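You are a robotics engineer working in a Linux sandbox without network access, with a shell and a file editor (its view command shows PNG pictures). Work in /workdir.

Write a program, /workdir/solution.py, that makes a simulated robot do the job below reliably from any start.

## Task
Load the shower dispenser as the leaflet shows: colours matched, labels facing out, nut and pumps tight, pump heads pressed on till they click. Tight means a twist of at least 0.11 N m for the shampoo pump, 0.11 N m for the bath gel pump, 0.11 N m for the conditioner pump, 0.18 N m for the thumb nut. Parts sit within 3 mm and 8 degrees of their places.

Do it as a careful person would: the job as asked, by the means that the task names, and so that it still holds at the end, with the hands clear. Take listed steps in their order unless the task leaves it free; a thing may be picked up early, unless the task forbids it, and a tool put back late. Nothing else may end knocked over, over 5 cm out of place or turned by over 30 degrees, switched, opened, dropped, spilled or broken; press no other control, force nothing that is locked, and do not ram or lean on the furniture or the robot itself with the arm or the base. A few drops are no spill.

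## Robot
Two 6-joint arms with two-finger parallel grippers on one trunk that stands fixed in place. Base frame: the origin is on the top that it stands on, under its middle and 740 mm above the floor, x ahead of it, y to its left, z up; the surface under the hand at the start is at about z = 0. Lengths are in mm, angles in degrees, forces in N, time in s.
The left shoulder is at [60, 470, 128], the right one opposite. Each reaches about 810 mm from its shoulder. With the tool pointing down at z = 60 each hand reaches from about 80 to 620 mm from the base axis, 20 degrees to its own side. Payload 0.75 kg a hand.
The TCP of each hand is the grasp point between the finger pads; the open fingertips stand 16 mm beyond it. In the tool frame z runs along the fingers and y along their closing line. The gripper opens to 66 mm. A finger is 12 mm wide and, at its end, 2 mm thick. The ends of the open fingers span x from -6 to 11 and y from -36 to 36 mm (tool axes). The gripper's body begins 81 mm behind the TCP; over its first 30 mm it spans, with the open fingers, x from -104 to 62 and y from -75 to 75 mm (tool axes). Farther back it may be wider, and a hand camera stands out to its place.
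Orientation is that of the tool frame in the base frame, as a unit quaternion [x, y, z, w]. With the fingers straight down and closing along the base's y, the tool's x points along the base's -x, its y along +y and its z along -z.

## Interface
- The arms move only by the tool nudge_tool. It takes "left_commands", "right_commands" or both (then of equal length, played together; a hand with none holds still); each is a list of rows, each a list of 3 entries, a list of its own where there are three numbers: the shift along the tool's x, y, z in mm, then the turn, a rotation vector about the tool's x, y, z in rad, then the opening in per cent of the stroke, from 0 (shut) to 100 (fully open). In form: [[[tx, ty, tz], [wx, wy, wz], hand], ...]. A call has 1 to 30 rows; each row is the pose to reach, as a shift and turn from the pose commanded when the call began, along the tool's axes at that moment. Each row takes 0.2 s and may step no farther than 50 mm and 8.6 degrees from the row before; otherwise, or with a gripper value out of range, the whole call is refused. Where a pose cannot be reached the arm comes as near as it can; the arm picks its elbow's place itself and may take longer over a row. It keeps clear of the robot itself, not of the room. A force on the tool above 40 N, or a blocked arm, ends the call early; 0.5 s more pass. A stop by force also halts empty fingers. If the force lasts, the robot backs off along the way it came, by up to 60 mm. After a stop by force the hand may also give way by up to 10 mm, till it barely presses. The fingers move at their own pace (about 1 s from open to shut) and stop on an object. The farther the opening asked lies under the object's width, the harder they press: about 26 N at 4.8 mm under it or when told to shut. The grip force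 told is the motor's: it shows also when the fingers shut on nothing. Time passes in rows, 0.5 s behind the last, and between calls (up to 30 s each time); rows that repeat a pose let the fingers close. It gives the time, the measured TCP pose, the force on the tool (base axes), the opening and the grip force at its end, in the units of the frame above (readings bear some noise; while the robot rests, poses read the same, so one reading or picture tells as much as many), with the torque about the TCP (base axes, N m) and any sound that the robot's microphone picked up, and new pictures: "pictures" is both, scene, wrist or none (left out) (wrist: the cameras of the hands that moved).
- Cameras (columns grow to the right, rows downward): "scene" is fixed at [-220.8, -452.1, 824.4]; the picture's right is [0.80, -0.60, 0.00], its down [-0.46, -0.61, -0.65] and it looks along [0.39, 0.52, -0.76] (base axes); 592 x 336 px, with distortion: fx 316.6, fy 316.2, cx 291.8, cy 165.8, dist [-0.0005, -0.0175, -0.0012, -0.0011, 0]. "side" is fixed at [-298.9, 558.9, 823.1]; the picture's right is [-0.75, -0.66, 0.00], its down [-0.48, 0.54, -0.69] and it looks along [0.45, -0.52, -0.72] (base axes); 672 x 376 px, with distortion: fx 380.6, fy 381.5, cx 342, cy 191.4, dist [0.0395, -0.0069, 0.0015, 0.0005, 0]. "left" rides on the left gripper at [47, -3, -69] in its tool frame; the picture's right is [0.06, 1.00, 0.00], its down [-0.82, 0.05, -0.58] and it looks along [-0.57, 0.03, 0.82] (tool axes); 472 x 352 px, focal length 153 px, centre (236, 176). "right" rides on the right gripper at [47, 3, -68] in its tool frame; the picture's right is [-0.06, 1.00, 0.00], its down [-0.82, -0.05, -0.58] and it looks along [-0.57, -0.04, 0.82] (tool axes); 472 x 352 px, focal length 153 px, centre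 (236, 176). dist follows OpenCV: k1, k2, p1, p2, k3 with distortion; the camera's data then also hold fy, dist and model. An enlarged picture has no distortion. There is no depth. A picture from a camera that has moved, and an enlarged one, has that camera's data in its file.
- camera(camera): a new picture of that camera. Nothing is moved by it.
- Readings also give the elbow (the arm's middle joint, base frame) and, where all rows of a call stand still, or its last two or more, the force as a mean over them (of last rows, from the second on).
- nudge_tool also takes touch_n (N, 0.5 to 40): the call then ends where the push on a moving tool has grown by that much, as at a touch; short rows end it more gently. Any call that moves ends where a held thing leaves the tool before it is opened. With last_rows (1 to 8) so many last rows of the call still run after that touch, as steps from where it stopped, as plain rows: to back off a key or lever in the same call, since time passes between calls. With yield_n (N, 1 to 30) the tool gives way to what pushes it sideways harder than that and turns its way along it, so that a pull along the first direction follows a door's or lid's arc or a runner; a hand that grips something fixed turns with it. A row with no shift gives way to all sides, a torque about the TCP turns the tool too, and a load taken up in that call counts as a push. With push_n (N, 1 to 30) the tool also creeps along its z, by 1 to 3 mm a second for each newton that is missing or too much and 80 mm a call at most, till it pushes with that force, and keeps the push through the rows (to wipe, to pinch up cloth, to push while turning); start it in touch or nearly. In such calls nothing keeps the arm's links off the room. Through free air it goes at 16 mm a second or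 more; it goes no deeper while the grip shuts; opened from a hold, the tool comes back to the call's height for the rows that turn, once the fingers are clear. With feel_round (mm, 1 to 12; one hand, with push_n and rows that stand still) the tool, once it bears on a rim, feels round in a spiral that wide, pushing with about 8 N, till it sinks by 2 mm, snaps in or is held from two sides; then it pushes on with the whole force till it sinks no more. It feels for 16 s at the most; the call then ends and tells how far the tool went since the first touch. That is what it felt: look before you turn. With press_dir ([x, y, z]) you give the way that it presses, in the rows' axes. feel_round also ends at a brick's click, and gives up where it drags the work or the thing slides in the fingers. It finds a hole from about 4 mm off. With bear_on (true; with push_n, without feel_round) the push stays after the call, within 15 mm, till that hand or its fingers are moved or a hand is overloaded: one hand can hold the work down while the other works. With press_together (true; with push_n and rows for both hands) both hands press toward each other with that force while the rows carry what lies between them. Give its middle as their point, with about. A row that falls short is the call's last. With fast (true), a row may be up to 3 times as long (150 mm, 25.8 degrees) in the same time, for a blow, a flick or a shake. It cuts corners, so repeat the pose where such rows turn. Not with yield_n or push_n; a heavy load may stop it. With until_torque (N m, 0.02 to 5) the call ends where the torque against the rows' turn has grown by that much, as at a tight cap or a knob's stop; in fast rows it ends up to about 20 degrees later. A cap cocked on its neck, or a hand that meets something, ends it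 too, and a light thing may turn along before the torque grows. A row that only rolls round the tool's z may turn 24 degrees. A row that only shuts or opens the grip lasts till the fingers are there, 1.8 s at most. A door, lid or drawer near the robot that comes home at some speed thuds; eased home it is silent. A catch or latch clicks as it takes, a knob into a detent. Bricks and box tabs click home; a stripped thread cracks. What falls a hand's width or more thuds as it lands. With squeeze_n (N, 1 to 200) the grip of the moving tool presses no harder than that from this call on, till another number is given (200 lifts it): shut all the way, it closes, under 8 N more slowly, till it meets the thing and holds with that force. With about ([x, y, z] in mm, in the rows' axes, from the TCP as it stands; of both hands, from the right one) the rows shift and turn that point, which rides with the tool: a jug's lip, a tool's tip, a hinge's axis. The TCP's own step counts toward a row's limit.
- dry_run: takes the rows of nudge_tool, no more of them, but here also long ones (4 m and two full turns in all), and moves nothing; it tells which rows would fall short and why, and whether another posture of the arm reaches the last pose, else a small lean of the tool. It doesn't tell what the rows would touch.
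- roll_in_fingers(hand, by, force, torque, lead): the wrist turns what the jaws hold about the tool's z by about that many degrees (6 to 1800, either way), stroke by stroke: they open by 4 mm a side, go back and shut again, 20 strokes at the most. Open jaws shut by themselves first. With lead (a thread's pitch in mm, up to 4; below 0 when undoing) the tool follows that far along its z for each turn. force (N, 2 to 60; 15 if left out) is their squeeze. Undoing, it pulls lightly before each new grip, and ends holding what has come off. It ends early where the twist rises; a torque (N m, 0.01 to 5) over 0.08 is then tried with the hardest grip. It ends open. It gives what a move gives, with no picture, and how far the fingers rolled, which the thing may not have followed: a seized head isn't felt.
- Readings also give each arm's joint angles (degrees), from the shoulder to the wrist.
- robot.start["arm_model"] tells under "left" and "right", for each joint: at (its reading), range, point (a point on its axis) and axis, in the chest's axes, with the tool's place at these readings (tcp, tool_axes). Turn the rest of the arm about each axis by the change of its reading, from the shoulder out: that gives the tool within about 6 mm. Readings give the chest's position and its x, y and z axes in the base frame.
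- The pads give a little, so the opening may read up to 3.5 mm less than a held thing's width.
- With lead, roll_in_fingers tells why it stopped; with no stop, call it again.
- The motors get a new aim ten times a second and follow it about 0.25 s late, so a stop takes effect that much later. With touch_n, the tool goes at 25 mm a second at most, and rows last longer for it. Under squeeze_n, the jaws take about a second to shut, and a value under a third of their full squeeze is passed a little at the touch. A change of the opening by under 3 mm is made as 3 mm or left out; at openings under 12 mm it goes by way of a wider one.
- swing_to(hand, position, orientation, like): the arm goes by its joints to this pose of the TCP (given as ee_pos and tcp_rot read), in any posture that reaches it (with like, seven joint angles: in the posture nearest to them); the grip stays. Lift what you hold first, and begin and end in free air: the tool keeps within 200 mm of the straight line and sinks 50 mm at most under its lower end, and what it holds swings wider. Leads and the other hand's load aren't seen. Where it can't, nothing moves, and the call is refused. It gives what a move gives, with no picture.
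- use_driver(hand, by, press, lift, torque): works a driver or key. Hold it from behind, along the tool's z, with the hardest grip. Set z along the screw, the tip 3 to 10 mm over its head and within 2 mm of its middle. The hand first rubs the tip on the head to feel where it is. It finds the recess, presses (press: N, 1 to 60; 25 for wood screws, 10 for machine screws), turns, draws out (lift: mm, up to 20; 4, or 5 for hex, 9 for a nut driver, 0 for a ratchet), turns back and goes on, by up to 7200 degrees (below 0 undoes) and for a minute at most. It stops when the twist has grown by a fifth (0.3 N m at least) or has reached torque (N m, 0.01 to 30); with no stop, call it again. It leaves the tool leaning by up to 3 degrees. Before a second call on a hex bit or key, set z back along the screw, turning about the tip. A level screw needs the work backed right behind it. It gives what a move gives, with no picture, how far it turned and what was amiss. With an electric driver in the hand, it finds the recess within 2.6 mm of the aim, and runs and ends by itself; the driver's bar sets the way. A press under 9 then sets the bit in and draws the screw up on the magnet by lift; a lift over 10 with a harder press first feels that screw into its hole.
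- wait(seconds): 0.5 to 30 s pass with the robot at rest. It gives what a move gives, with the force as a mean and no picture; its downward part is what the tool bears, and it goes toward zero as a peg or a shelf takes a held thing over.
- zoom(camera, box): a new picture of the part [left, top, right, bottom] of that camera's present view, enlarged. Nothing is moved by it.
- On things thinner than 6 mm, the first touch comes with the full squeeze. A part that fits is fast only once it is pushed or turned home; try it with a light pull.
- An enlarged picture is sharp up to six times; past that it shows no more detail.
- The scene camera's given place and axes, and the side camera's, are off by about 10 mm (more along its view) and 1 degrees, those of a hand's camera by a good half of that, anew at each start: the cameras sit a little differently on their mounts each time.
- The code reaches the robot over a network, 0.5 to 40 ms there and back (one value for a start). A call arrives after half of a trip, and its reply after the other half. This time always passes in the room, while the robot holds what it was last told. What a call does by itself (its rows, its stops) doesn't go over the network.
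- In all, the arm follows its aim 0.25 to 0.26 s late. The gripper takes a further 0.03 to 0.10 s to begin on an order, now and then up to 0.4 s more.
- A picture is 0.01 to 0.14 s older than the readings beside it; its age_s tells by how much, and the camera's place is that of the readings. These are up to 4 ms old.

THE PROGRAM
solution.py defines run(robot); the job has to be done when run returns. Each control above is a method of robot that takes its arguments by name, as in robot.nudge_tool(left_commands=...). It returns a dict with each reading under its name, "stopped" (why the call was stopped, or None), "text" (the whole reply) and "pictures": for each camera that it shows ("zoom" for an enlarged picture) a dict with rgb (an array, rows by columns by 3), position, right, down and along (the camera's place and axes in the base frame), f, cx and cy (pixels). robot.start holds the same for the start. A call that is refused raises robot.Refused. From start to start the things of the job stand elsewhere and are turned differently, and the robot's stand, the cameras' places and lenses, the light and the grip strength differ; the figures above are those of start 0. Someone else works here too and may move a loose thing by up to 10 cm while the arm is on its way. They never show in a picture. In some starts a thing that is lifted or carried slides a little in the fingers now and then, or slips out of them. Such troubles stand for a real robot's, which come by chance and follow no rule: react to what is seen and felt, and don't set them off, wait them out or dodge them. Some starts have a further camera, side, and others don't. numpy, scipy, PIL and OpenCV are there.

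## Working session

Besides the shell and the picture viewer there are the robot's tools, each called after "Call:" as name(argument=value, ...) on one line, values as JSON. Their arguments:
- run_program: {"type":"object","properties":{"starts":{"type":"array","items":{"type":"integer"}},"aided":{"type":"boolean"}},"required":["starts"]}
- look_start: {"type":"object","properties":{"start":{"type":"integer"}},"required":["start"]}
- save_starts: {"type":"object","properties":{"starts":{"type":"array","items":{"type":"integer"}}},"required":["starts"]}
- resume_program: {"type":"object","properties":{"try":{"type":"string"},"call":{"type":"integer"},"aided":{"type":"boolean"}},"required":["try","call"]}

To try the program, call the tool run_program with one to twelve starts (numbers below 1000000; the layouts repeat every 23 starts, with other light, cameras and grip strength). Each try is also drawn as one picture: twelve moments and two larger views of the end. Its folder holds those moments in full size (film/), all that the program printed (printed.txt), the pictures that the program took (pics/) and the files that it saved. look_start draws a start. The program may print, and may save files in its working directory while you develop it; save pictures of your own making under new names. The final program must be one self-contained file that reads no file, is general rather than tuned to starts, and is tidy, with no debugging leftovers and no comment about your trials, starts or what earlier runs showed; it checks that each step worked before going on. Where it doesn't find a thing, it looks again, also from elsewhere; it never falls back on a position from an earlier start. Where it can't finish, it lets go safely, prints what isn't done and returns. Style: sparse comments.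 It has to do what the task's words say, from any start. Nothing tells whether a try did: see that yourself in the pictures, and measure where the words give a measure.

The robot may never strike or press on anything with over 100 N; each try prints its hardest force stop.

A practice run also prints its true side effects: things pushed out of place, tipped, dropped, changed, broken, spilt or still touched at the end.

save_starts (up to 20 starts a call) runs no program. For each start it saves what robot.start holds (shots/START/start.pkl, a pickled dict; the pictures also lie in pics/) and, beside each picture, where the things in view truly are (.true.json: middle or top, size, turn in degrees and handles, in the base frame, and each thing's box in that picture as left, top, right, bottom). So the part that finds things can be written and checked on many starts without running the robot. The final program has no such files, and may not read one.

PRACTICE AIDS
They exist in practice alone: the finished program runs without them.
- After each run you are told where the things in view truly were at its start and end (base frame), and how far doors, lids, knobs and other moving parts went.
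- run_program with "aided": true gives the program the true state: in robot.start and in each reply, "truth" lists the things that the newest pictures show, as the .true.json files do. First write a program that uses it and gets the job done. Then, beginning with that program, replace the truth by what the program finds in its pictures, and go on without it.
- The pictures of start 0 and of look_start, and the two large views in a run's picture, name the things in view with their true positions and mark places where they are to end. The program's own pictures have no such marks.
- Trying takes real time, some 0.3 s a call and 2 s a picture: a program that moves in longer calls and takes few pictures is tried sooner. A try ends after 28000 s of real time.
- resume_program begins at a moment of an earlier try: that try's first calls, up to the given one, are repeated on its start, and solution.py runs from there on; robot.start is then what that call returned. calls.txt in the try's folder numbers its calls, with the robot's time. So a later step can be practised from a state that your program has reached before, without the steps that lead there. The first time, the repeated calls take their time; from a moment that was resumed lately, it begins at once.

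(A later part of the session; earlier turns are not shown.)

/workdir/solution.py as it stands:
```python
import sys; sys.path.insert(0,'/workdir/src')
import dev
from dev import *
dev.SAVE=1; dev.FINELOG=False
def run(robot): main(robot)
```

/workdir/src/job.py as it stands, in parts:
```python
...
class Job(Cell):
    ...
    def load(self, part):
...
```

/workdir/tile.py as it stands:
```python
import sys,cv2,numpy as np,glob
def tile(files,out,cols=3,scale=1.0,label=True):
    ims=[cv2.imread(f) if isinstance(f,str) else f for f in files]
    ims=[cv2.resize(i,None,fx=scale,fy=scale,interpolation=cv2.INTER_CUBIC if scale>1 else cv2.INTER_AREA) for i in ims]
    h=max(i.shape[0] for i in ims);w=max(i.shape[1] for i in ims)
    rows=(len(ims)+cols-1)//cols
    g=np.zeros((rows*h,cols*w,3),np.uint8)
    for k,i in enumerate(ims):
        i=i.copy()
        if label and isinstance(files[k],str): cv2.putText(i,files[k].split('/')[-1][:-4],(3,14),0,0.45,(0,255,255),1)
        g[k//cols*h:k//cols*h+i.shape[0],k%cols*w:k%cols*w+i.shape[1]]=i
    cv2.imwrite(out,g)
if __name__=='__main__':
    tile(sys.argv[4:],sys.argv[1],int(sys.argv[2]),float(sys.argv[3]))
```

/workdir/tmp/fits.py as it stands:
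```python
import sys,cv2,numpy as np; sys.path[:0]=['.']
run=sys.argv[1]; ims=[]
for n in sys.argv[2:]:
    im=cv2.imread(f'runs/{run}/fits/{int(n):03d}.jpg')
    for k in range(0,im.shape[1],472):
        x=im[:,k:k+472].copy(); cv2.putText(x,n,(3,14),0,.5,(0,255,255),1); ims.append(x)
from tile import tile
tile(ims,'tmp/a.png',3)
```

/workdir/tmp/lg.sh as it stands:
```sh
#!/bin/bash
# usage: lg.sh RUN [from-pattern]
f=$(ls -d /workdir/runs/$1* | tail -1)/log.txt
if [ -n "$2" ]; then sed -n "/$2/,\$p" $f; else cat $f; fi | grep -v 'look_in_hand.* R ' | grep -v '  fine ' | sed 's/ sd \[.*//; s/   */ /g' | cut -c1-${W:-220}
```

```bash
cd /workdir; W=200 tmp/lg.sh 022_start22 'checkpoint nut_brass' | head -150
```

```text
 391 368.3 == checkpoint nut_brass call 391
 391 368.3 > do shampoo pump
 391 368.3 > load shampoo pump
 391 368.3 > bring shampoo pump
 391 368.3 > inspect shampoo pump
 392 371.3 < go right T([ 250.7 -295.8 263.7] y-138 l180) q[ 42. -19. 102. 0. 96. 0.]
 393 371.3 fit#126 look green R 1.00 n322 [-0.6 -0.3 7.1 | 0.0 -0.1 6.1]
 394 371.3 fit#127 look green 1.00 n322 [0.3 0.3 0.4 | -0.0 0.1 0.1]
 394 371.3 < plan_to_seat (7.7, right, T([-0.4 -0.7 19.8] y-120 l160), T([0. 0. 0.] y15 l0))
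 394 371.3 < plan_to_seat (7.7, right, T([-0.4 -0.7 19.8] y-120 l160), T([0. 0. 0.] y15 l0))
 394 371.3 > take right shampoo pump T([-0.4 -0.7 19.8] y-120 l160)
 395 374.3 < go right T([ 214. -330.9 181. ] y-139 l160) q[ 43. -43. 136. -1. 67. 2.]
 396 374.3 fit#128 look green 0.82 n398 [-1.1 -1.4 -2.0 | 0.1 0.0 -0.1]
 397 375.3 < settle True [0.9 0.9 -2.1 | -0.2 0.5 0.1]
 398 375.3 fit#129 look green 0.67 n405 [0.2 0.1 -0.3 | 0.1 -0.0 -2.0]
 399 376.3 < settle True [-0.1 0.4 1.1 | 0.2 -0.2 -0.2]
 400 376.3 fit#130 look green 0.82 n403 [0.2 0.2 -1.0 | -0.1 0.0 0.5]
 401 377.1 < settle True [0.1 0.6 0.3 | 0.3 -0.3 -0.2]
 402 378.0 < set_opening 0.0 -> 29.6 27N
 404 380.3 fit#131 look_in_hand green 0.86 n333 [0.8 0.6 -0.0 | 0.2 -0.0 -0.0]
 405 383.8 < go right T([155. 61.1 274.5] y-106 l160) q[81. 27. 45. -2. 89. 6.]
 405 383.8 > line_up right (110, 30, 10, 3)
 408 383.8 fit#133 look_in_hand green 0.79 n459 [0.0 0.1 -0.1 | 0.1 -0.1 -0.0]
 408 383.8 fit#135 home None 0.93 n1387 [-0.9 -0.1 1.1 | -0.2 -0.1 -0.0]
 408 383.8 fit#136 home green 0.88 n169 [-0.1 -0.1 0.0 | 0.0 0.0 -2.1]
 408 383.8 < home miss [-0.2 -1.2 -136.1 | -0.5 -0.2 -0.1] hold T([ 4.7 0. 18. ] y-119 l161) op 29.6
 414 388.5 < settle True [-0.2 -0.5 0.6 | -0.2 -0.1 -0.1]
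 417 388.5 fit#137 look_in_hand green 0.82 n477 [-0.0 -0.0 0.0 | 0.0 0.0 -0.1]
 417 388.5 fit#139 home None 0.92 n1368 [-0.1 -0.1 0.0 | -0.0 0.0 -0.0]
 417 388.5 fit#140 home green 0.96 n165 [-0.0 -0.1 0.0 | 0.0 0.0 -1.0]
 417 388.5 < home miss [-0.3 -0.7 -123.6 | -0.2 -0.1 -0.1] hold T([ 4.7 0. 18. ] y-119 l161) op 29.6
 418 390.8 < settle True [-0.2 -0.5 2.1 | 0.1 -0.2 0.2]
 421 390.8 fit#141 look_in_hand green 0.80 n466 [-0.0 -0.0 0.0 | -0.1 0.1 -0.0]
 421 390.8 fit#143 home None 0.92 n1224 [0.3 0.8 -0.3 | 0.1 -0.0 -0.2]
 421 390.8 fit#144 home green 0.93 n160 [0.0 -0.1 -0.0 | 0.0 -0.0 2.3]
 421 390.8 < home miss [0.1 0.2 -42.5 | 0.3 -0.4 0.1] hold T([ 4.8 0. 18. ] y-119 l160) op 29.6
 422 392.1 < settle True [-0.6 0.4 -1.3 | 0.0 -0.0 0.1]
 425 392.1 fit#145 look_in_hand green 0.76 n536 [-0.0 -0.1 0.1 | -0.0 0.1 -0.1]
 425 392.1 fit#147 home None 0.91 n1098 [0.0 0.3 -0.0 | -0.0 0.0 -0.1]
 425 392.1 fit#148 home green 0.95 n91 [0.2 -0.1 -0.0 | 0.0 -0.0 0.9]
 425 392.1 < home miss [-0.4 0.7 -25.7 | -0.0 -0.1 0.1] hold T([ 4.9 0.1 17.9] y-119 l160) op 29.6
 428 394.7 < settle True [-0.0 0.2 -0.3 | -0.3 0.1 -0.2]
 431 394.7 fit#149 look_in_hand green 0.68 n578 [0.0 0.0 -0.0 | -0.0 0.0 -0.1]
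 431 394.7 fit#151 home None 0.93 n1061 [-0.0 0.1 0.1 | 0.2 0.0 0.0]
 431 394.7 fit#152 home green 1.00 n59 [-0.1 0.5 0.0 | 0.0 0.0 0.1]
 431 394.7 < home miss [-0.2 0.8 -17.5 | -0.1 0.2 -0.1] hold T([ 4.8 0.1 17.9] y-118 l160) op 29.6
 432 396.1 < settle True [-0.1 -0.2 -0.5 | -0.4 0.0 0.3]
 435 396.1 fit#153 look_in_hand green 0.67 n570 [0.0 -0.0 0.0 | 0.0 -0.0 -0.1]
 435 396.1 fit#155 home None 0.90 n1096 [-0.1 -0.1 -0.2 | -0.2 -0.0 -0.1]
 435 396.1 fit#156 home green 1.00 n25 [0.2 0.3 -0.0 | 0.0 -0.0 0.0]
 435 396.1 < home miss [-0.0 -0.0 -18.0 | -0.6 0.1 0.3] hold T([ 4.8 0.1 17.9] y-118 l160) op 29.6
 435 396.1 > slide_in right T([154.5 62.6 138.9] y-105 l161)
 436 397.4 note slide_in 11.15 15.78 tq 0.01 s6 0.07 F [-0.2, 1.7, 9.3] [161.0, 62.0, 99.0] [30.0, 169.0] 35.0 2
 436 397.4 < slide_in False
 437 398.6 > line_up right (3)
 440 398.6 fit#157 look_in_hand green 0.46 n605 [-0.0 -0.0 -0.4 | 1.1 -0.1 0.0]
 440 398.6 fit#159 home None 0.96 n1048 [0.5 0.0 -0.1 | 0.1 -0.0 0.1]
 440 398.6 fit#160 home green 1.00 n27 [0.1 0.0 0.0 | 0.0 -0.0 -0.0]
 440 398.6 < home miss [1.3 1.8 -21.2 | 3.2 -1.1 0.1] hold T([ 5.5 0.1 17.5] y-118 l157) op 29.6
 444 401.9 < settle True [0.2 -0.5 0.7 | -0.2 0.1 -0.2]
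 447 401.9 fit#161 look_in_hand green 0.66 n569 [0.0 0.1 -0.0 | -1.0 0.5 -0.2]
 447 401.9 fit#163 home None 0.95 n966 [-0.2 0.0 0.1 | 0.1 0.0 -0.0]
 447 401.9 fit#164 home green 1.00 n26 [0.1 0.2 0.0 | 0.0 -0.0 0.0]
 447 401.9 < home miss [0.2 -0.1 -16.5 | 0.8 -0.3 0.0] hold T([ 5.6 0.1 17.5] y-117 l156) op 29.6
 447 401.9 > slide_in right T([154.9 62.5 138.7] y-105 l156)
 448 403.3 note slide_in 11.15 16.19 tq -0.03 s6 -0.13 F [2.2, 11.7, 6.8] [161.0, 63.0, 100.0] [31.0, 169.0] 35.0 0
 448 403.3 < slide_in False
 449 404.2 > line_up right (3)
 452 404.2 fit#165 look_in_hand green 0.68 n563 [0.0 0.0 -0.0 | 0.0 0.0 -0.2]
 452 404.2 fit#167 home None 0.96 n969 [-0.0 -0.0 0.1 | -0.1 0.0 -0.0]
 452 404.2 fit#168 home green 1.00 n30 [0.0 -0.1 -0.0 | -0.0 -0.0 -0.0]
 452 404.2 < home miss [0.3 0.5 -18.5 | -0.2 0.1 -0.1] hold T([ 5.6 0.1 17.5] y-117 l156) op 29.6
 455 406.8 < settle True [-0.5 0.1 1.2 | 0.5 0.3 0.3]
 458 406.8 fit#169 look_in_hand green 0.69 n577 [-0.0 -0.1 0.0 | -0.1 -0.0 -0.0]
 458 406.8 fit#171 home None 0.94 n954 [-0.0 0.1 -0.2 | -0.0 0.0 -0.0]
 458 406.8 fit#172 home green 1.00 n20 [0.3 -0.2 -0.0 | -0.0 -0.0 0.0]
 458 406.8 < home miss [-0.2 0.0 -16.4 | 0.5 0.3 0.3] hold T([ 5.7 0.1 17.4] y-117 l156) op 29.6
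 458 406.8 > slide_in right T([155.2 62.2 138.6] y-105 l156)
 459 408.2 note slide_in 11.15 14.81 tq 0.01 s6 -0.31 F [-0.6, 7.2, 11.2] [160.0, 60.0, 99.0] [28.0, 169.0] 35.0 5
 460 409.1 note slide_in 8.0 14.38 tq -0.03 s6 -0.37 F [1.3, 5.6, 12.5] [160.0, 60.0, 99.0] [28.0, 169.0] 35.0 5
 460 409.1 < slide_in False
 461 410.3 > line_up right (3)
 464 410.3 fit#173 look_in_hand green 0.72 n521 [-0.1 -0.3 0.2 | -4.6 1.7 -0.2]
 464 410.3 fit#175 home None 0.95 n957 [0.2 0.0 -0.0 | -0.0 -0.0 0.0]
 464 410.3 fit#176 home green 1.00 n24 [-0.1 -0.2 -0.0 | -0.0 -0.0 -0.0]
 464 410.3 < home miss [0.3 0.9 -17.6 | 4.6 -1.7 0.5] hold T([ 6.5 0.2 16.6] y-116 l151) op 29.6
 467 413.1 < settle True [0.4 0.4 0.9 | -0.2 -0.4 -0.4]
 470 413.1 fit#177 look_in_hand green 0.70 n529 [-0.0 0.0 -0.0 | -0.1 0.1 -0.0]
 470 413.1 fit#179 home None 0.94 n893 [-0.1 0.2 0.5 | 0.1 -0.2 -0.0]
 470 413.1 fit#180 home green 1.00 n24 [0.2 0.1 0.0 | -0.0 -0.0 0.0]
 470 413.1 < home miss [0.5 0.7 -15.9 | -0.0 -0.6 -0.4] hold T([ 6.6 0.2 16.6] y-116 l151) op 29.6
 471 414.2 < settle True [0.3 0.4 1.0 | -0.2 -0.6 0.2]
 474 414.2 fit#181 look_in_hand green 0.71 n526 [0.0 0.0 -0.0 | -0.0 -0.0 -0.0]
 474 414.2 fit#183 home None 0.95 n888 [0.2 -0.0 -0.1 | -0.0 -0.0 0.0]
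 474 414.2 fit#184 home green 1.00 n25 [0.0 0.2 -0.0 | 0.0 -0.0 0.0]
 474 414.2 < home miss [0.5 0.5 -16.4 | -0.2 -0.6 0.2] hold T([ 6.6 0.2 16.6] y-116 l151) op 29.6
 476 416.1 < settle True [0.5 0.2 0.8 | -0.2 -0.3 -0.4]
 479 416.1 fit#185 look_in_hand green 0.71 n523 [0.0 0.0 -0.0 | -0.0 0.0 0.0]
 479 416.1 fit#187 home None 0.94 n891 [-0.2 -0.1 0.1 | 0.0 0.0 -0.0]
 479 416.1 fit#188 home green 1.00 n27 [-0.0 -0.3 0.0 | -0.0 -0.0 -0.0]
 479 416.1 < home miss [0.3 -0.2 -16.5 | -0.1 -0.3 -0.4] hold T([ 6.6 0.2 16.6] y-116 l151) op 29.6
 479 416.1 > slide_in right T([155.2 61.6 138.5] y-104 l151)
 480 417.5 note slide_in 11.15 15.32 tq -0.02 s6 0.22 F [0.4, 4.5, 9.1] [162.0, 61.0, 100.0] [30.0, 169.0] 34.0 1
 481 418.4 note slide_in 8.0 14.2 tq -0.01 s6 0.59 F [0.1, 2.5, 13.2] [161.0, 59.0, 99.0] [28.0, 170.0] 33.0 5
 481 418.4 < slide_in False
 482 419.5 > recover shampoo pump the shampoo pump does not go in
 483 420.3 < set_opening 0.0 -> 29.6 27N
 484 421.4 > set_down right T([ 214. -331.4 118. ] y-21 l0)
 485 425.5 < go right T([ 212.1 -332.8 251.7] y-139 l151) q[ 46. -49. 128. -4. 72. 6.]
 486 425.5 fit#189 look_in_hand green 0.84 n312 [-0.2 -0.2 0.1 | -3.4 4.0 -0.1]
 488 427.1 < settle True [0.1 -0.1 -0.2 | -0.2 0.2 0.3]
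 493 432.6 < settle False [-0.1 -1.4 -0.1 | -0.3 0.3 0.1]
 494 433.7 > let_go right
 496 435.4 < set_opening 38.4 -> 38.4 0N
 497 436.5 > load shampoo pump
 497 436.5 > bring shampoo pump
 497 436.5 > inspect shampoo pump
 498 438.1 < go right T([ 249.7 -296.8 267.8] y-138 l180) q[ 42. -19. 103. -0. 96. 0.]
 499 438.1 fit#191 look green R 1.00 n325 [1.0 1.4 3.7 | -0.1 0.1 4.7]
 500 438.1 fit#192 look green 1.00 n322 [-0.2 0.1 -0.2 | -0.0 -0.0 -0.0]
 500 438.1 < plan_to_seat (7.7, right, T([-0.4 -0.7 19.8] y-120 l160), T([0. 0. 0.] y15 l0))
 500 438.1 < plan_to_seat (7.7, right, T([-0.4 -0.7 19.8] y-120 l160), T([0. 0. 0.] y15 l0))
 500 438.1 > take right shampoo pump T([-0.4 -0.7 19.8] y-120 l160)
 501 441.3 < go right T([ 214.2 -330.4 181.2] y-136 l160) q[ 41. -43. 136. 1. 67. -4.]
 502 441.3 fit#193 look green 0.81 n392 [-1.0 -1.5 -2.2 | 0.2 -0.1 0.3]
 504 443.0 < settle True [0.3 0.1 1.2 | -0.2 0.0 -0.5]
 505 443.0 fit#194 look green 0.72 n404 [0.8 0.4 -0.2 | 0.1 -0.0 -0.5]
 506 444.0 < settle True [0.4 1.2 1.7 | -0.0 -0.4 0.2]
 507 444.0 fit#195 look green 0.74 n415 [-0.0 0.2 -1.1 | -0.1 -0.1 0.2]
 510 446.3 < settle True [-0.3 -0.3 0.2 | -0.1 0.3 0.1]
 511 447.2 < set_opening 0.0 -> 29.6 27N
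 513 449.3 fit#196 look_in_hand green 0.86 n336 [0.1 0.1 -0.1 | -0.1 0.1 -0.0]
 514 452.6 < go right T([156.1 62.1 274.5] y-105 l160) q[81. 26. 47. -2. 88. 6.]
 514 452.6 > line_up right (110, 30, 10, 3)
 517 452.6 fit#198 look_in_hand green 0.80 n493 [0.0 0.0 -0.0 | 0.1 -0.1 0.0]
 517 452.6 fit#200 home None 0.87 n1365 [-0.9 0.0 1.4 | -0.3 -0.2 -0.1]
 517 452.6 fit#201 home green 1.00 n128 [-0.2 -1.5 0.0 | 0.0 -0.0 0.0]
 517 452.6 < home miss [1.7 -0.5 -133.6 | -0.2 0.1 -0.4] hold T([ 5.6 -0. 17.7] y-118 l160) op 29.6
 519 454.5 < settle True [0.5 -0.6 -1.0 | -0.7 0.3 -0.0]
 522 454.5 fit#202 look_in_hand green 0.78 n492 [0.0 0.1 -0.1 | 0.3 -0.0 0.0]
 522 454.5 fit#204 home None 0.95 n1246 [-0.3 -0.0 -0.0 | -0.0 0.0 0.0]
 522 454.5 fit#205 home green 1.00 n128 [-0.0 -0.0 0.0 | 0.0 -0.0 -0.0]
 522 454.5 < home miss [0.1 -0.8 -125.3 | -1.0 0.3 -0.0] hold T([ 5.5 0. 17.8] y-119 l160) op 29.6
 523 456.8 < settle True [0.1 0.5 1.4 | -0.1 0.1 0.1]
 526 456.8 fit#206 look_in_hand green 0.78 n501 [-0.0 -0.1 0.1 | -0.3 0.1 0.0]
 526 456.8 fit#208 home None 0.94 n1145 [0.5 0.7 -0.8 | 0.1 0.0 -0.2]
 526 456.8 fit#209 home green 0.95 n114 [-0.1 -0.1 0.0 | 0.0 -0.0 0.0]
 526 456.8 < home miss [0.5 1.3 -43.7 | 0.3 0.0 -0.1] hold T([ 5.6 0. 17.7] y-119 l160) op 29.6
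 528 458.9 < settle True [-0.3 -0.3 0.2 | -0.6 0.2 0.1]
 531 458.9 fit#210 look_in_hand green 0.70 n582 [-0.0 -0.1 0.0 | -0.1 0.1 0.0]
```

```bash
cd /workdir; ls runs/022_start22 runs/022_start22/film; cat tmp/pump2.py | head -50; python -c "
import json
for t in json.load(open('shots/0/pics/000_scene.true.json')): print(t)
" 2>&1 | cut -c1-260 | head -30
```

```text
runs/022_start22:
calls.pkl
calls.txt
ck_bottle_green.pkl
ck_bottle_orange.pkl
ck_bottle_pink.pkl
ck_nut_brass.pkl
ck_pump_green.pkl
ck_survey.pkl
ck_yoke_black.pkl
film
film.png
fits
log.txt
pics
printed.txt
solution.py

runs/022_start22/film:
00_0s.png
01_36s.png
02_81s.png
03_133s.png
04_184s.png
05_255s.png
06_353s.png
07_486s.png
08_635s.png
09_785s.png
10_916s.png
11_1063s.png
import sys; sys.path[:0]=['src','.','tmp']
from joint import *
def collar(d):
    return Shape([turned([(d['r0'],0),(d['r'],d['z0']),(d['r'],d['z1']),(d['r1'],d['z']-d['c']),(d['rt'],d['z'])])],border(ring(d['rt'],d['z']),(0,1),(.7,.7)))
def stem(d):
    return Shape([turned([(d['s'],d['z']),(d['s'],d['top']-.8),(d['s']-.8,d['top'])]),turned([(d['t'],-d['L']),(d['t'],0)])],border(ring(d['s'],d['z'],n=16),(0,1),(0,1)))
def nut(d):
    return Shape([turned([(d['r']-.4,d['z']),(d['r'],d['z']+.5),(d['r'],14.5),(d['rt'],15)]),turned([(d['hub'],0),(d['hub'],d['z'])])],hole(d['i'],15))
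if __name__=='__main__':
    V=[]
    if sys.argv[1]=='pump':
        d=dict(r0=14.8,r=15.2,z0=2,z1=14,r1=14.8,c=1,rt=13.9,z=17.35,s=3.9,top=34,t=2.8,L=104)
        mc,ms=cached(collar,list(d)),cached(stem,list(d)); mk=lambda d:[Thing(mc(d),pose(),'pink'),Thing(ms(d),pose())]
        for n,r,pics,th,oth in load('015_start4',('look','look_in_hand'),('pink',),0.3):
            if (not r or n<15) and n<26: V.append([pics,mk,th[0].T,spread(2,2,1,.1),oth])
        free=[k for k in d if k not in('top','z0','z1')]
    else:
        d=dict(r=13.2,z=5,rt=12.8,hub=7,i=3.35); m=cached(nut,list(d)); mk=lambda d:[Thing(m(d),pose(),'brass')]
        for n,r,pics,th,oth in load('014_start4',('look','look_in_hand'),('brass',),0.3):
            if not r or n<15: V.append([pics,mk,th[0].T,spread(2,2,1,.1),oth])
        free=['z','rt','i','r']
    print(len(V)); d=multi_fit(d,V,free,5)
    tile([draw(p,[t.at(v[2]@t.T) for t in v[1](d)],v[4],1) for v in V for p in v[0]][:12],'tmp/a.png',4)
time_s
things
```

```bash
cd /workdir; python tmp/fits.py 022_start22 131 133 141 145 149 153 144 148 152; cat tmp/joint.py; python -c "
import json
for t in json.load(open('shots/0/pics/000_scene.true.json'))['things']: print(t)
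" 2>&1 | cut -c1-260 | head -30
```

```text
import sys; sys.path[:0]=['src','.','tmp']
from refit import *
import parts0
def multi_fit(params,views,free,iters=5,prior={}):
    """views: [pics, make(params)->things, D, cov, others]"""
    params=dict(params); n=len(free)
    for it in range(iters):
        H=np.eye(n)*0.3; g=np.zeros(n)
        for v in views:
            pics,make,D,cov,oth=v; base=make(params); th=[t.at(D@t.T) for t in base]
            piv=apply(th[0].T,[0,0,60]); f=fit(th,pics,cov,piv,oth,width=2.0); v[2]=D=f.move@D
            if f.share<0.4: continue
            th=[t.at(D@t.T) for t in base]; alt=[make({**params,k:params[k]+.2}) for k in free]; rows=[]
            for pic in pics:
                for i,t in enumerate(th):
                    P,nr,outer=outline(t,pic,[o for o in th if o is not t]+list(oth))
                    if not len(P): continue
                    uv=pic.project(P); J=np.einsum('nk,nkj->nj',nr,pixel_rates(pic,P,piv)); off,w=edge_peaks(pic,uv,nr,outer,t.tint,6); cols=[]
                    for a in alt:
                        if a[i].shape is t.shape and np.allclose(a[i].T,base[i].T): cols.append(np.zeros(len(P))); continue
                        P2,n2,_=outline(a[i].at(D@a[i].T),pic,(),0.7); uv2=pic.project(P2)
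                        d,k=cKDTree(np.c_[uv2,n2*6]).query(np.c_[uv,nr*6]); cols.append(np.where(d<3,((uv2[k]-uv)*n2[k]).sum(1),0)/.2)
                    rows.append((np.c_[np.array(cols).T,J],off,w))
            J,off,w=(np.concatenate(x) for x in zip(*rows))
            w=w*np.exp(-.5*(off/(2.0 if it<iters-2 else 1.2))**2); w=w/(w.sum(1,keepdims=True)+.08)
            A=(J.T*w.sum(1))@J; b=J.T@(w*off).sum(1); K=np.linalg.inv(A[n:,n:]+np.linalg.inv(cov))
            H+=A[:n,:n]-A[:n,n:]@K@A[n:,:n]; g+=b[:n]-A[:n,n:]@K@b[n:]
        d=np.linalg.solve(H,g)
        for k,x in zip(free,d): params[k]=round(params[k]+float(np.clip(x*1.3,-1,1)),2)
        print(it,{k:params[k] for k in free},flush=True)
    print('sd',dict(zip(free,np.sqrt(np.diag(np.linalg.inv(H))).round(2).tolist())))
    return params
def cached(f,keys):
    c={}
    def g(d):
        k=tuple(d[x] for x in keys)
        if k not in c: c[k]=f(d)
        return c[k]
    return g
if __name__=='__main__':
    B=dict(wide=28.9,long=88.5,top=35,rim=23.8,bore=22,low=32.5,pt=9.5,p0=2,px=52.3,pf=-32.5,pb=69.8,pl=109.2,pr=8.9,pz=113,sr=2.8,sz=129,cr=4,cz=11.5,c0=-23.7,c1=60.7,cy=100)
    O=dict(h=21,r=4.1,e=5.3,s=105,n=11.7,i=8.9,lw=16.3,l0=38.7,l1=92.3)
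    mb,mo=cached(base,B),cached(parts0.bottle,O); d={**B,**O}; V=[]
    for run in('013_start0','013_start4'):
        r=run[-1]
        for t in 'gop': d.update({f'{r}{t}x':0,f'{r}{t}y':0,f'{r}{t}a':0})
        Y=dict(green=60,orange=0,pink=-60)
        def maker(tints,r=r): return lambda d:[Thing(mb(d),pose())]+[Thing(mo(d),pose([d[f'{r}{t[0]}x'],Y[t]+d[f'{r}{t[0]}y'],8],rz(d[f'{r}{t[0]}a']/50)),t) for t in tints]
        order=['pink','orange','green']; k=0
        for n,_,pics,th,oth in load(run,('see_base','check'),('None',)):
            if len(oth)==2 and oth[1].tint in Y and len(pics)==2: k+=1; V.append([pics,maker(order[:k]),th[0].T,spread(3,3,1,1),oth[:1]])
            elif len(pics)==1 and n%2: V.append([pics,maker([]),th[0].T,spread(3,3,1,1),oth])
    print(len(V)); d=multi_fit(d,V,[k for k in d if k not in('h','p0','bore','low','rim')],5)
    tile([draw(p,[t.at(v[2]@t.T) for t in v[1](d)],v[4],1) for v in V if len(v[0])==2 for p in v[0]][:9],'tmp/a.png',3)
{'name': 'square shampoo bottle', 'centre': [197.0, 319.0, 63.0], 'size': [42.0, 42.0, 126.0], 'yaw': -106.0, 'tilt': 0, 'foot_top_z': [0.0, 126.0], 'box': [243, 103, 259, 136]}
{'name': 'square bath gel bottle', 'centre': [268.0, 210.0, 63.0], 'size': [42.0, 42.0, 126.0], 'yaw': -94.0, 'tilt': 0, 'foot_top_z': [0.0, 126.0], 'box': [277, 110, 294, 144]}
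{'name': 'square conditioner bottle', 'centre': [291.0, 431.0, 63.0], 'size': [42.0, 42.0, 126.0], 'yaw': -105.0, 'tilt': 0, 'foot_top_z': [0.0, 126.0], 'box': [248, 78, 264, 109]}
{'name': 'locking yoke', 'centre': [20.0, 231.0, 3.0], 'size': [176.0, 84.0, 5.0], 'yaw': -62.0, 'tilt': 0, 'foot_top_z': [0.0, 5.0], 'box': [194, 157, 245, 180]}
{'name': 'thumb nut', 'centre': [153.0, -97.0, 8.0], 'size': [27.0, 27.0, 15.0], 'yaw': -104.0, 'tilt': 0, 'foot_top_z': [0.0, 15.0], 'box': [312, 208, 322, 218]}
{'name': 'shampoo pump', 'centre': [220.0, -282.0, 79.0], 'size': [31.0, 31.0, 138.0], 'yaw': -90.0, 'tilt': 0, 'foot_top_z': [10.0, 148.0], 'box': [379, 219, 397, 247]}
{'name': 'bath gel pump', 'centre': [220.0, -158.0, 79.0], 'size': [31.0, 31.0, 138.0], 'yaw': -90.0, 'tilt': 0, 'foot_top_z': [10.0, 148.0], 'box': [347, 186, 360, 215]}
{'name': 'conditioner pump', 'centre': [220.0, -220.0, 79.0], 'size': [31.0, 31.0, 138.0], 'yaw': -90.0, 'tilt': 0, 'foot_top_z': [10.0, 148.0], 'box': [363, 202, 378, 231]}
{'name': 'shampoo pump head', 'centre': [29.0, -199.0, 11.0], 'size': [25.0, 46.0, 21.0], 'yaw': -122.0, 'tilt': 0, 'foot_top_z': [0.0, 21.0], 'box': [298, 257, 316, 268]}
{'name': 'bath gel pump head', 'centre': [-16.0, -275.0, 11.0], 'size': [25.0, 46.0, 21.0], 'yaw': -129.0, 'tilt': 0, 'foot_top_z': [0.0, 21.0], 'box': [303, 291, 322, 303]}
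{'name': 'conditioner pump head', 'centre': [137.0, -191.0, 11.0], 'size': [25.0, 46.0, 21.0], 'yaw': -110.0, 'tilt': 0, 'foot_top_z': [0.0, 21.0], 'box': [327, 232, 343, 243]}
{'name': 'leaflet', 'centre': [464.0, 78.0, 133.0], 'size': [420.0, 193.0, 265.0], 'yaw': -88.0, 'tilt': 0, 'foot_top_z': [0.0, 265.0], 'box': [293, 41, 434, 185]}
```

View /workdir/tmp/a.png

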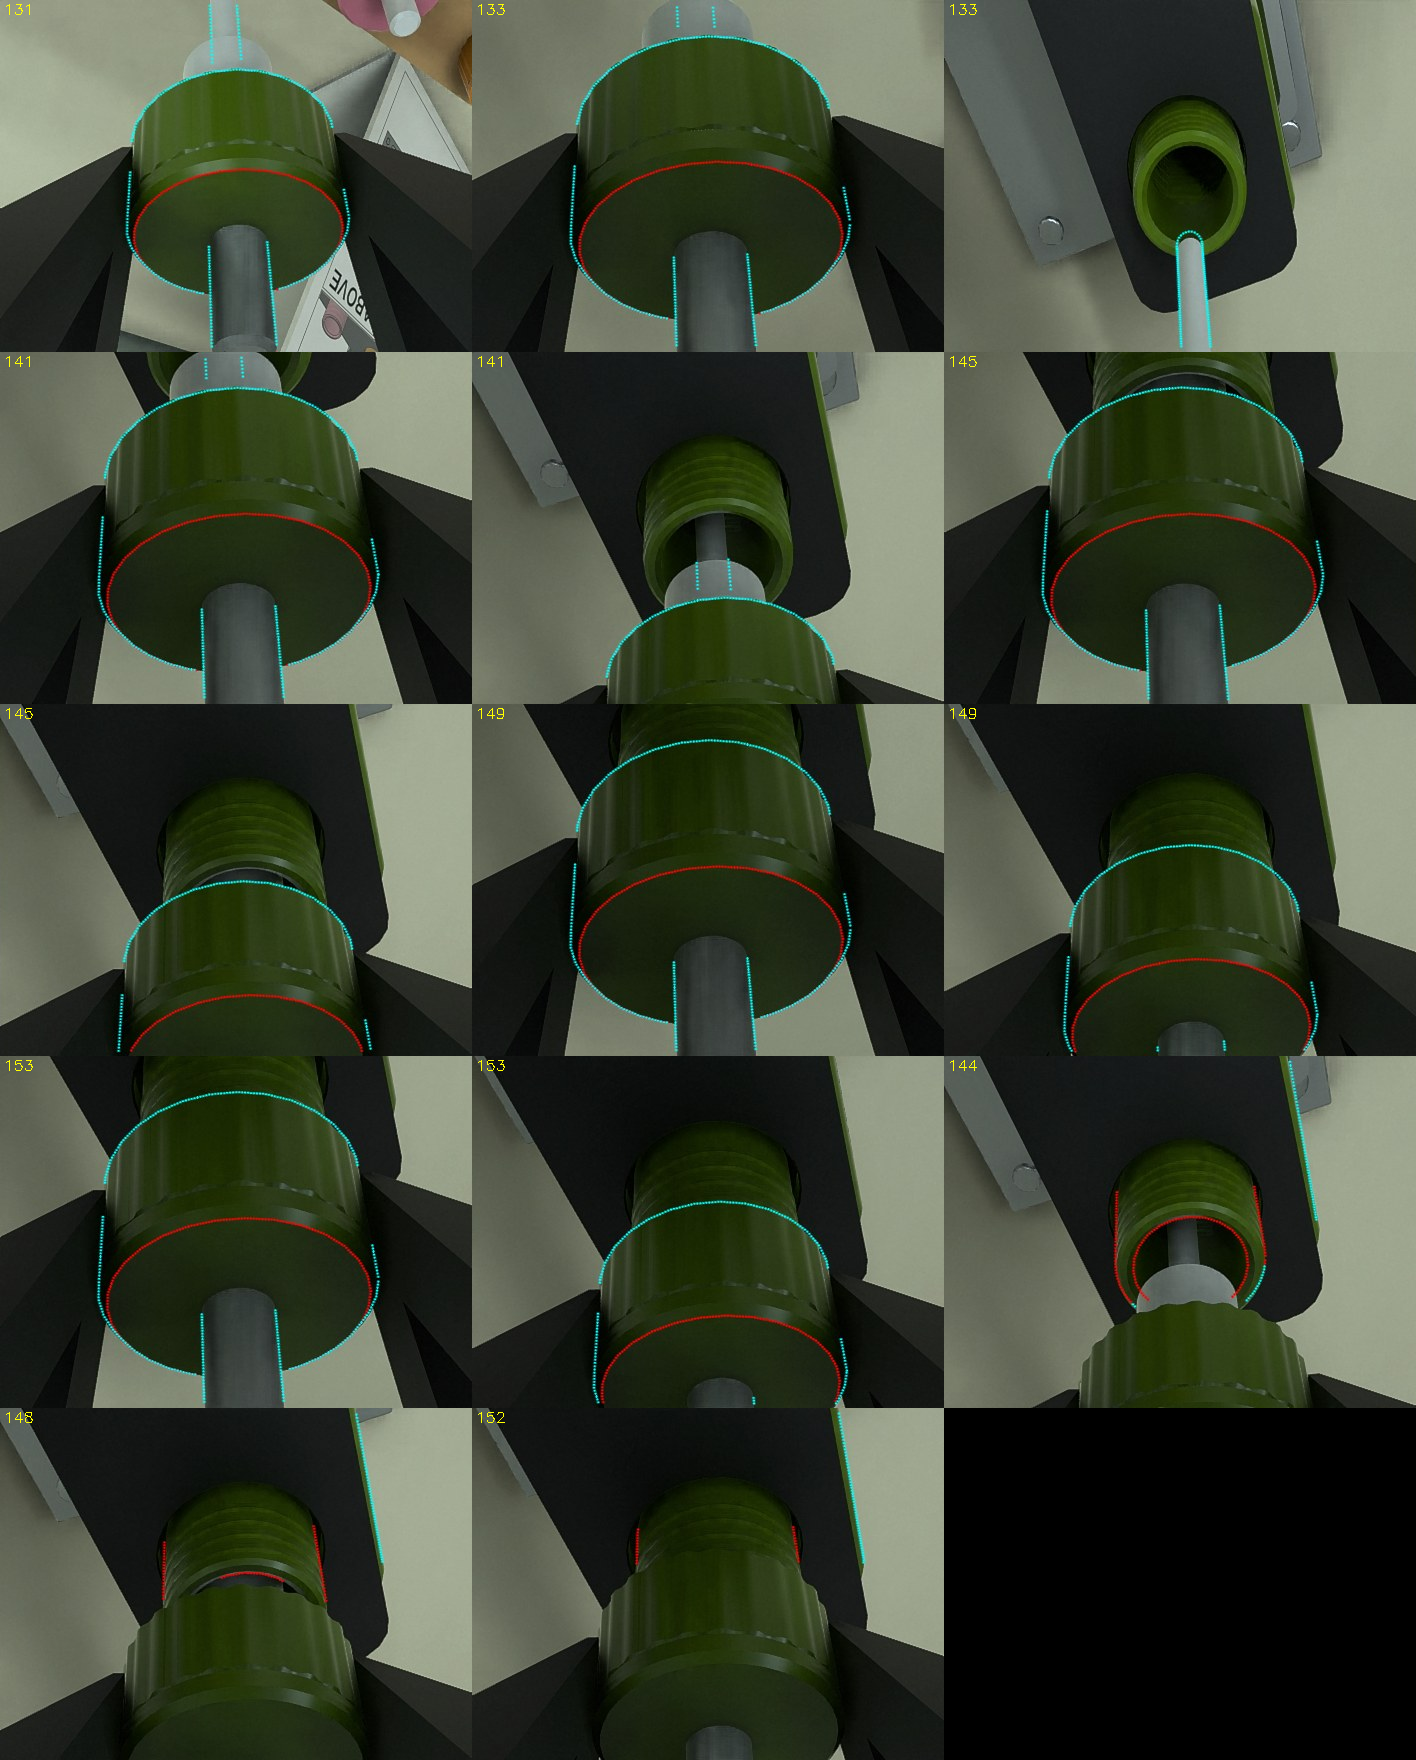

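```bash
cd /workdir; ls exp runs; grep -l roll_in_fingers exp/* runs/*/solution.py; grep -h 'roll_in' runs/*/log.txt runs/*/printed.txt 2>/dev/null| cut -c1-300 | head -20
```

```text
exp:
e2.py
e3.py
e4.py
e5.py
e6.py

runs:
003_start1
004_start1
005_start10
006_start0
007_start0
008_start0
008_start1
008_start9
009_start0
009_start22
009_start4
010_start0
011_start1
011_start10
011_start11
011_start18
011_start21
011_start22
011_start3
011_start5
012_start4
013_start0
013_start4
014_start4
015_start4
016_start4
017_start4
018_start4
019_start4
020_start4
021_start4
022_start0
022_start1
022_start10
022_start22
runs/014_start4/solution.py
runs/015_start4/solution.py
runs/016_start4/solution.py
 318 284.6   ! roll_in_fingers None ['fingers rolled: 360.0', 'strokes: 7']
 320 328.9   ! roll_in_fingers None ['fingers rolled: 360.0', 'strokes: 5']
 322 385.6   ! roll_in_fingers None ['fingers rolled: 360.0', 'strokes: 5']
 324 474.3   ! roll_in_fingers None ['fingers rolled: 331.0', 'strokes: 7']
 330 538.1   ! roll_in_fingers None ['fingers rolled: 245.0', 'strokes: 6']
 332 610.9   ! roll_in_fingers None ['fingers rolled: 314.0', 'strokes: 4']
 334 697.1   ! roll_in_fingers the twist at the wrist rose to the torque asked for ['fingers rolled: 356.0', 'strokes: 6', 'stopped: the twist at the wrist rose to the torque asked for']
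 336 729.9   ! roll_in_fingers the force on the tool changed by as much as was asked; the commanded pose is now the measured one ['stopped: the force on the tool changed by as much as was asked; the commanded pose is now the measured one', 'fingers rolled: 23.0', 'strokes: 1']
```

```bash
cd /workdir; for s in 0 1 22; do echo == $s; W=170 tmp/lg.sh 022_start$s 'checkpoint nut_brass' | grep -E 'note slide_in|plan_to_seat|> screw|> recover|note check' | uniq | head -34; done
```

```text
== 0
 463 423.5 < plan_to_seat (10.8, right, T([-1. -1.7 19.6] y-120 l153), T([0. 0. 0.] y15 l0))
 516 460.0 note slide_in 11.15 15.83 tq -0.01 s6 -0.29 F [2.2, 10.2, 4.8] [160.0, 112.0, 100.0] [31.0, 169.0] 34.0 1
 536 469.7 note slide_in 11.15 15.41 tq 0.01 s6 -0.75 F [1.0, 7.1, 5.5] [160.0, 112.0, 100.0] [30.0, 170.0] 34.0 2
 537 470.6 note slide_in 8.0 15.02 tq -0.02 s6 -0.68 F [0.9, 8.3, 6.1] [160.0, 111.0, 100.0] [29.0, 170.0] 34.0 3
 576 490.5 note slide_in 11.15 15.6 tq -0.02 s6 -0.68 F [-0.7, 0.3, 6.7] [161.0, 113.0, 100.0] [30.0, 170.0] 34.0 2
 577 491.4 note slide_in 8.0 14.8 tq -0.04 s6 -0.35 F [-1.5, -5.9, 8.7] [160.0, 111.0, 99.0] [29.0, 170.0] 34.0 5
 623 516.6 note slide_in 11.15 15.47 tq -0.01 s6 -0.73 F [-0.9, -1.7, 4.6] [161.0, 112.0, 100.0] [30.0, 170.0] 34.0 3
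 624 517.7 note slide_in 8.0 14.51 tq 0.02 s6 -0.27 F [-1.8, -9.3, 9.2] [160.0, 110.0, 99.0] [28.0, 170.0] 33.0 6
 625 518.6 > recover shampoo pump the shampoo pump does not go in
 645 539.7 < plan_to_seat (10.9, right, T([-0.5 -1.9 19.6] y-105 l153), T([0. 0. 0.] y0 l0))
 699 575.0 note slide_in 11.15 15.86 tq -0.03 s6 -0.22 F [-1.0, 0.3, 7.4] [161.0, 113.0, 100.0] [31.0, 169.0] 23.0 0
 725 587.2 note slide_in 11.15 16.11 tq -0.03 s6 -0.90 F [-0.7, -0.9, 6.2] [161.0, 113.0, 100.0] [31.0, 170.0] 22.0 1
 768 610.1 note slide_in 11.15 16.99 tq -0.11 s6 -0.55 F [-0.8, -2.3, 7.2] [161.0, 111.0, 102.0] [31.0, 172.0] 22.0 4
 803 627.8 note slide_in 11.15 13.93 tq -0.09 s6 -0.82 F [-0.6, -7.4, 4.7] [160.0, 111.0, 100.0] [30.0, 169.0] 23.0 2
 804 628.9 note slide_in 8.0 12.9 tq -0.2 s6 -0.19 F [-1.0, -2.7, 7.7] [159.0, 110.0, 99.0] [28.0, 170.0] 23.0 5
 805 630.4 > recover shampoo pump the shampoo pump does not go in
== 1
== 22
 394 371.3 < plan_to_seat (7.7, right, T([-0.4 -0.7 19.8] y-120 l160), T([0. 0. 0.] y15 l0))
 436 397.4 note slide_in 11.15 15.78 tq 0.01 s6 0.07 F [-0.2, 1.7, 9.3] [161.0, 62.0, 99.0] [30.0, 169.0] 35.0 2
 448 403.3 note slide_in 11.15 16.19 tq -0.03 s6 -0.13 F [2.2, 11.7, 6.8] [161.0, 63.0, 100.0] [31.0, 169.0] 35.0 0
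 459 408.2 note slide_in 11.15 14.81 tq 0.01 s6 -0.31 F [-0.6, 7.2, 11.2] [160.0, 60.0, 99.0] [28.0, 169.0] 35.0 5
 460 409.1 note slide_in 8.0 14.38 tq -0.03 s6 -0.37 F [1.3, 5.6, 12.5] [160.0, 60.0, 99.0] [28.0, 169.0] 35.0 5
 480 417.5 note slide_in 11.15 15.32 tq -0.02 s6 0.22 F [0.4, 4.5, 9.1] [162.0, 61.0, 100.0] [30.0, 169.0] 34.0 1
 481 418.4 note slide_in 8.0 14.2 tq -0.01 s6 0.59 F [0.1, 2.5, 13.2] [161.0, 59.0, 99.0] [28.0, 170.0] 33.0 5
 482 419.5 > recover shampoo pump the shampoo pump does not go in
 500 438.1 < plan_to_seat (7.7, right, T([-0.4 -0.7 19.8] y-120 l160), T([0. 0. 0.] y15 l0))
 545 466.1 note slide_in 11.15 15.14 tq 0.0 s6 0.24 F [1.5, 8.9, 9.6] [162.0, 60.0, 100.0] [30.0, 169.0] 27.0 2
 546 467.1 note slide_in 8.0 10.01 tq 0.0 s6 0.17 F [-1.1, -0.3, 4.4] [161.0, 60.0, 95.0] [25.0, 164.0] 28.0 0
 554 472.0 note check 0.5 [-0.33 -0.27 1.01] [-0.3 0.69 -0.01] tq 0.1 s6 0.09 F [2.0, -17.4, -7.8] [161.0, 60.0, 95.0] [26.0, 164.0] 28.0 0
 554 472.0 > screw shampoo pump
 625 558.2 note check 0.47 [-0.49 0.62 0.82] [ 0.94 0.43 -0. ] tq -0.18 s6 -0.42 F [0.5, -1.4, -5.5] [160.0, 60.0, 85.0] [16.0, 154.0] -42.0 0
 629 564.3 < plan_to_seat (5.1, right, T([ 1.2 2.1 19.5] y-120 l180), T([0. 0. 0.] y15 l0))
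 673 592.8 note slide_in 11.15 11.23 tq 0.01 s6 -0.29 F [0.0, 4.4, 11.0] [161.0, 0.0, 95.0] [25.0, 164.0] 10.0 0
 674 593.6 note slide_in 8.0 11.19 tq -0.01 s6 -0.29 F [0.5, 6.7, 16.3] [161.0, 1.0, 94.0] [25.0, 164.0] 10.0 0
 682 599.6 note check 0.5 [ 0.82 -0.19 1.17] [-0.71 0.36 0. ] tq 0.13 s6 -0.16 F [0.5, 2.0, -5.2] [161.0, 0.0, 95.0] [26.0, 164.0] 10.0 0
 682 599.6 > screw bath gel pump
 851 772.3 > recover bath gel pump the bath gel pump is not tight
 853 774.1 > screw bath gel pump
1013 915.7 note check 0.52 [-0.4 -0.33 3.37] [-0.55 0.87 0. ] tq 0.15 s6 -0.40 F [0.7, 2.0, -5.6] [160.0, 0.0, 87.0] [18.0, 156.0] 175.0 0
1013 915.7 > recover bath gel pump the bath gel pump is not on its seat
1025 939.7 > recover bath gel pump the bath gel pump is not where it was
1054 975.6 > recover bath gel pump the bath gel pump is not to be found
1084 1018.3 > recover bath gel pump the bath gel pump is not to be found
1114 1060.5 > recover bath gel pump the bath gel pump is not to be found
```

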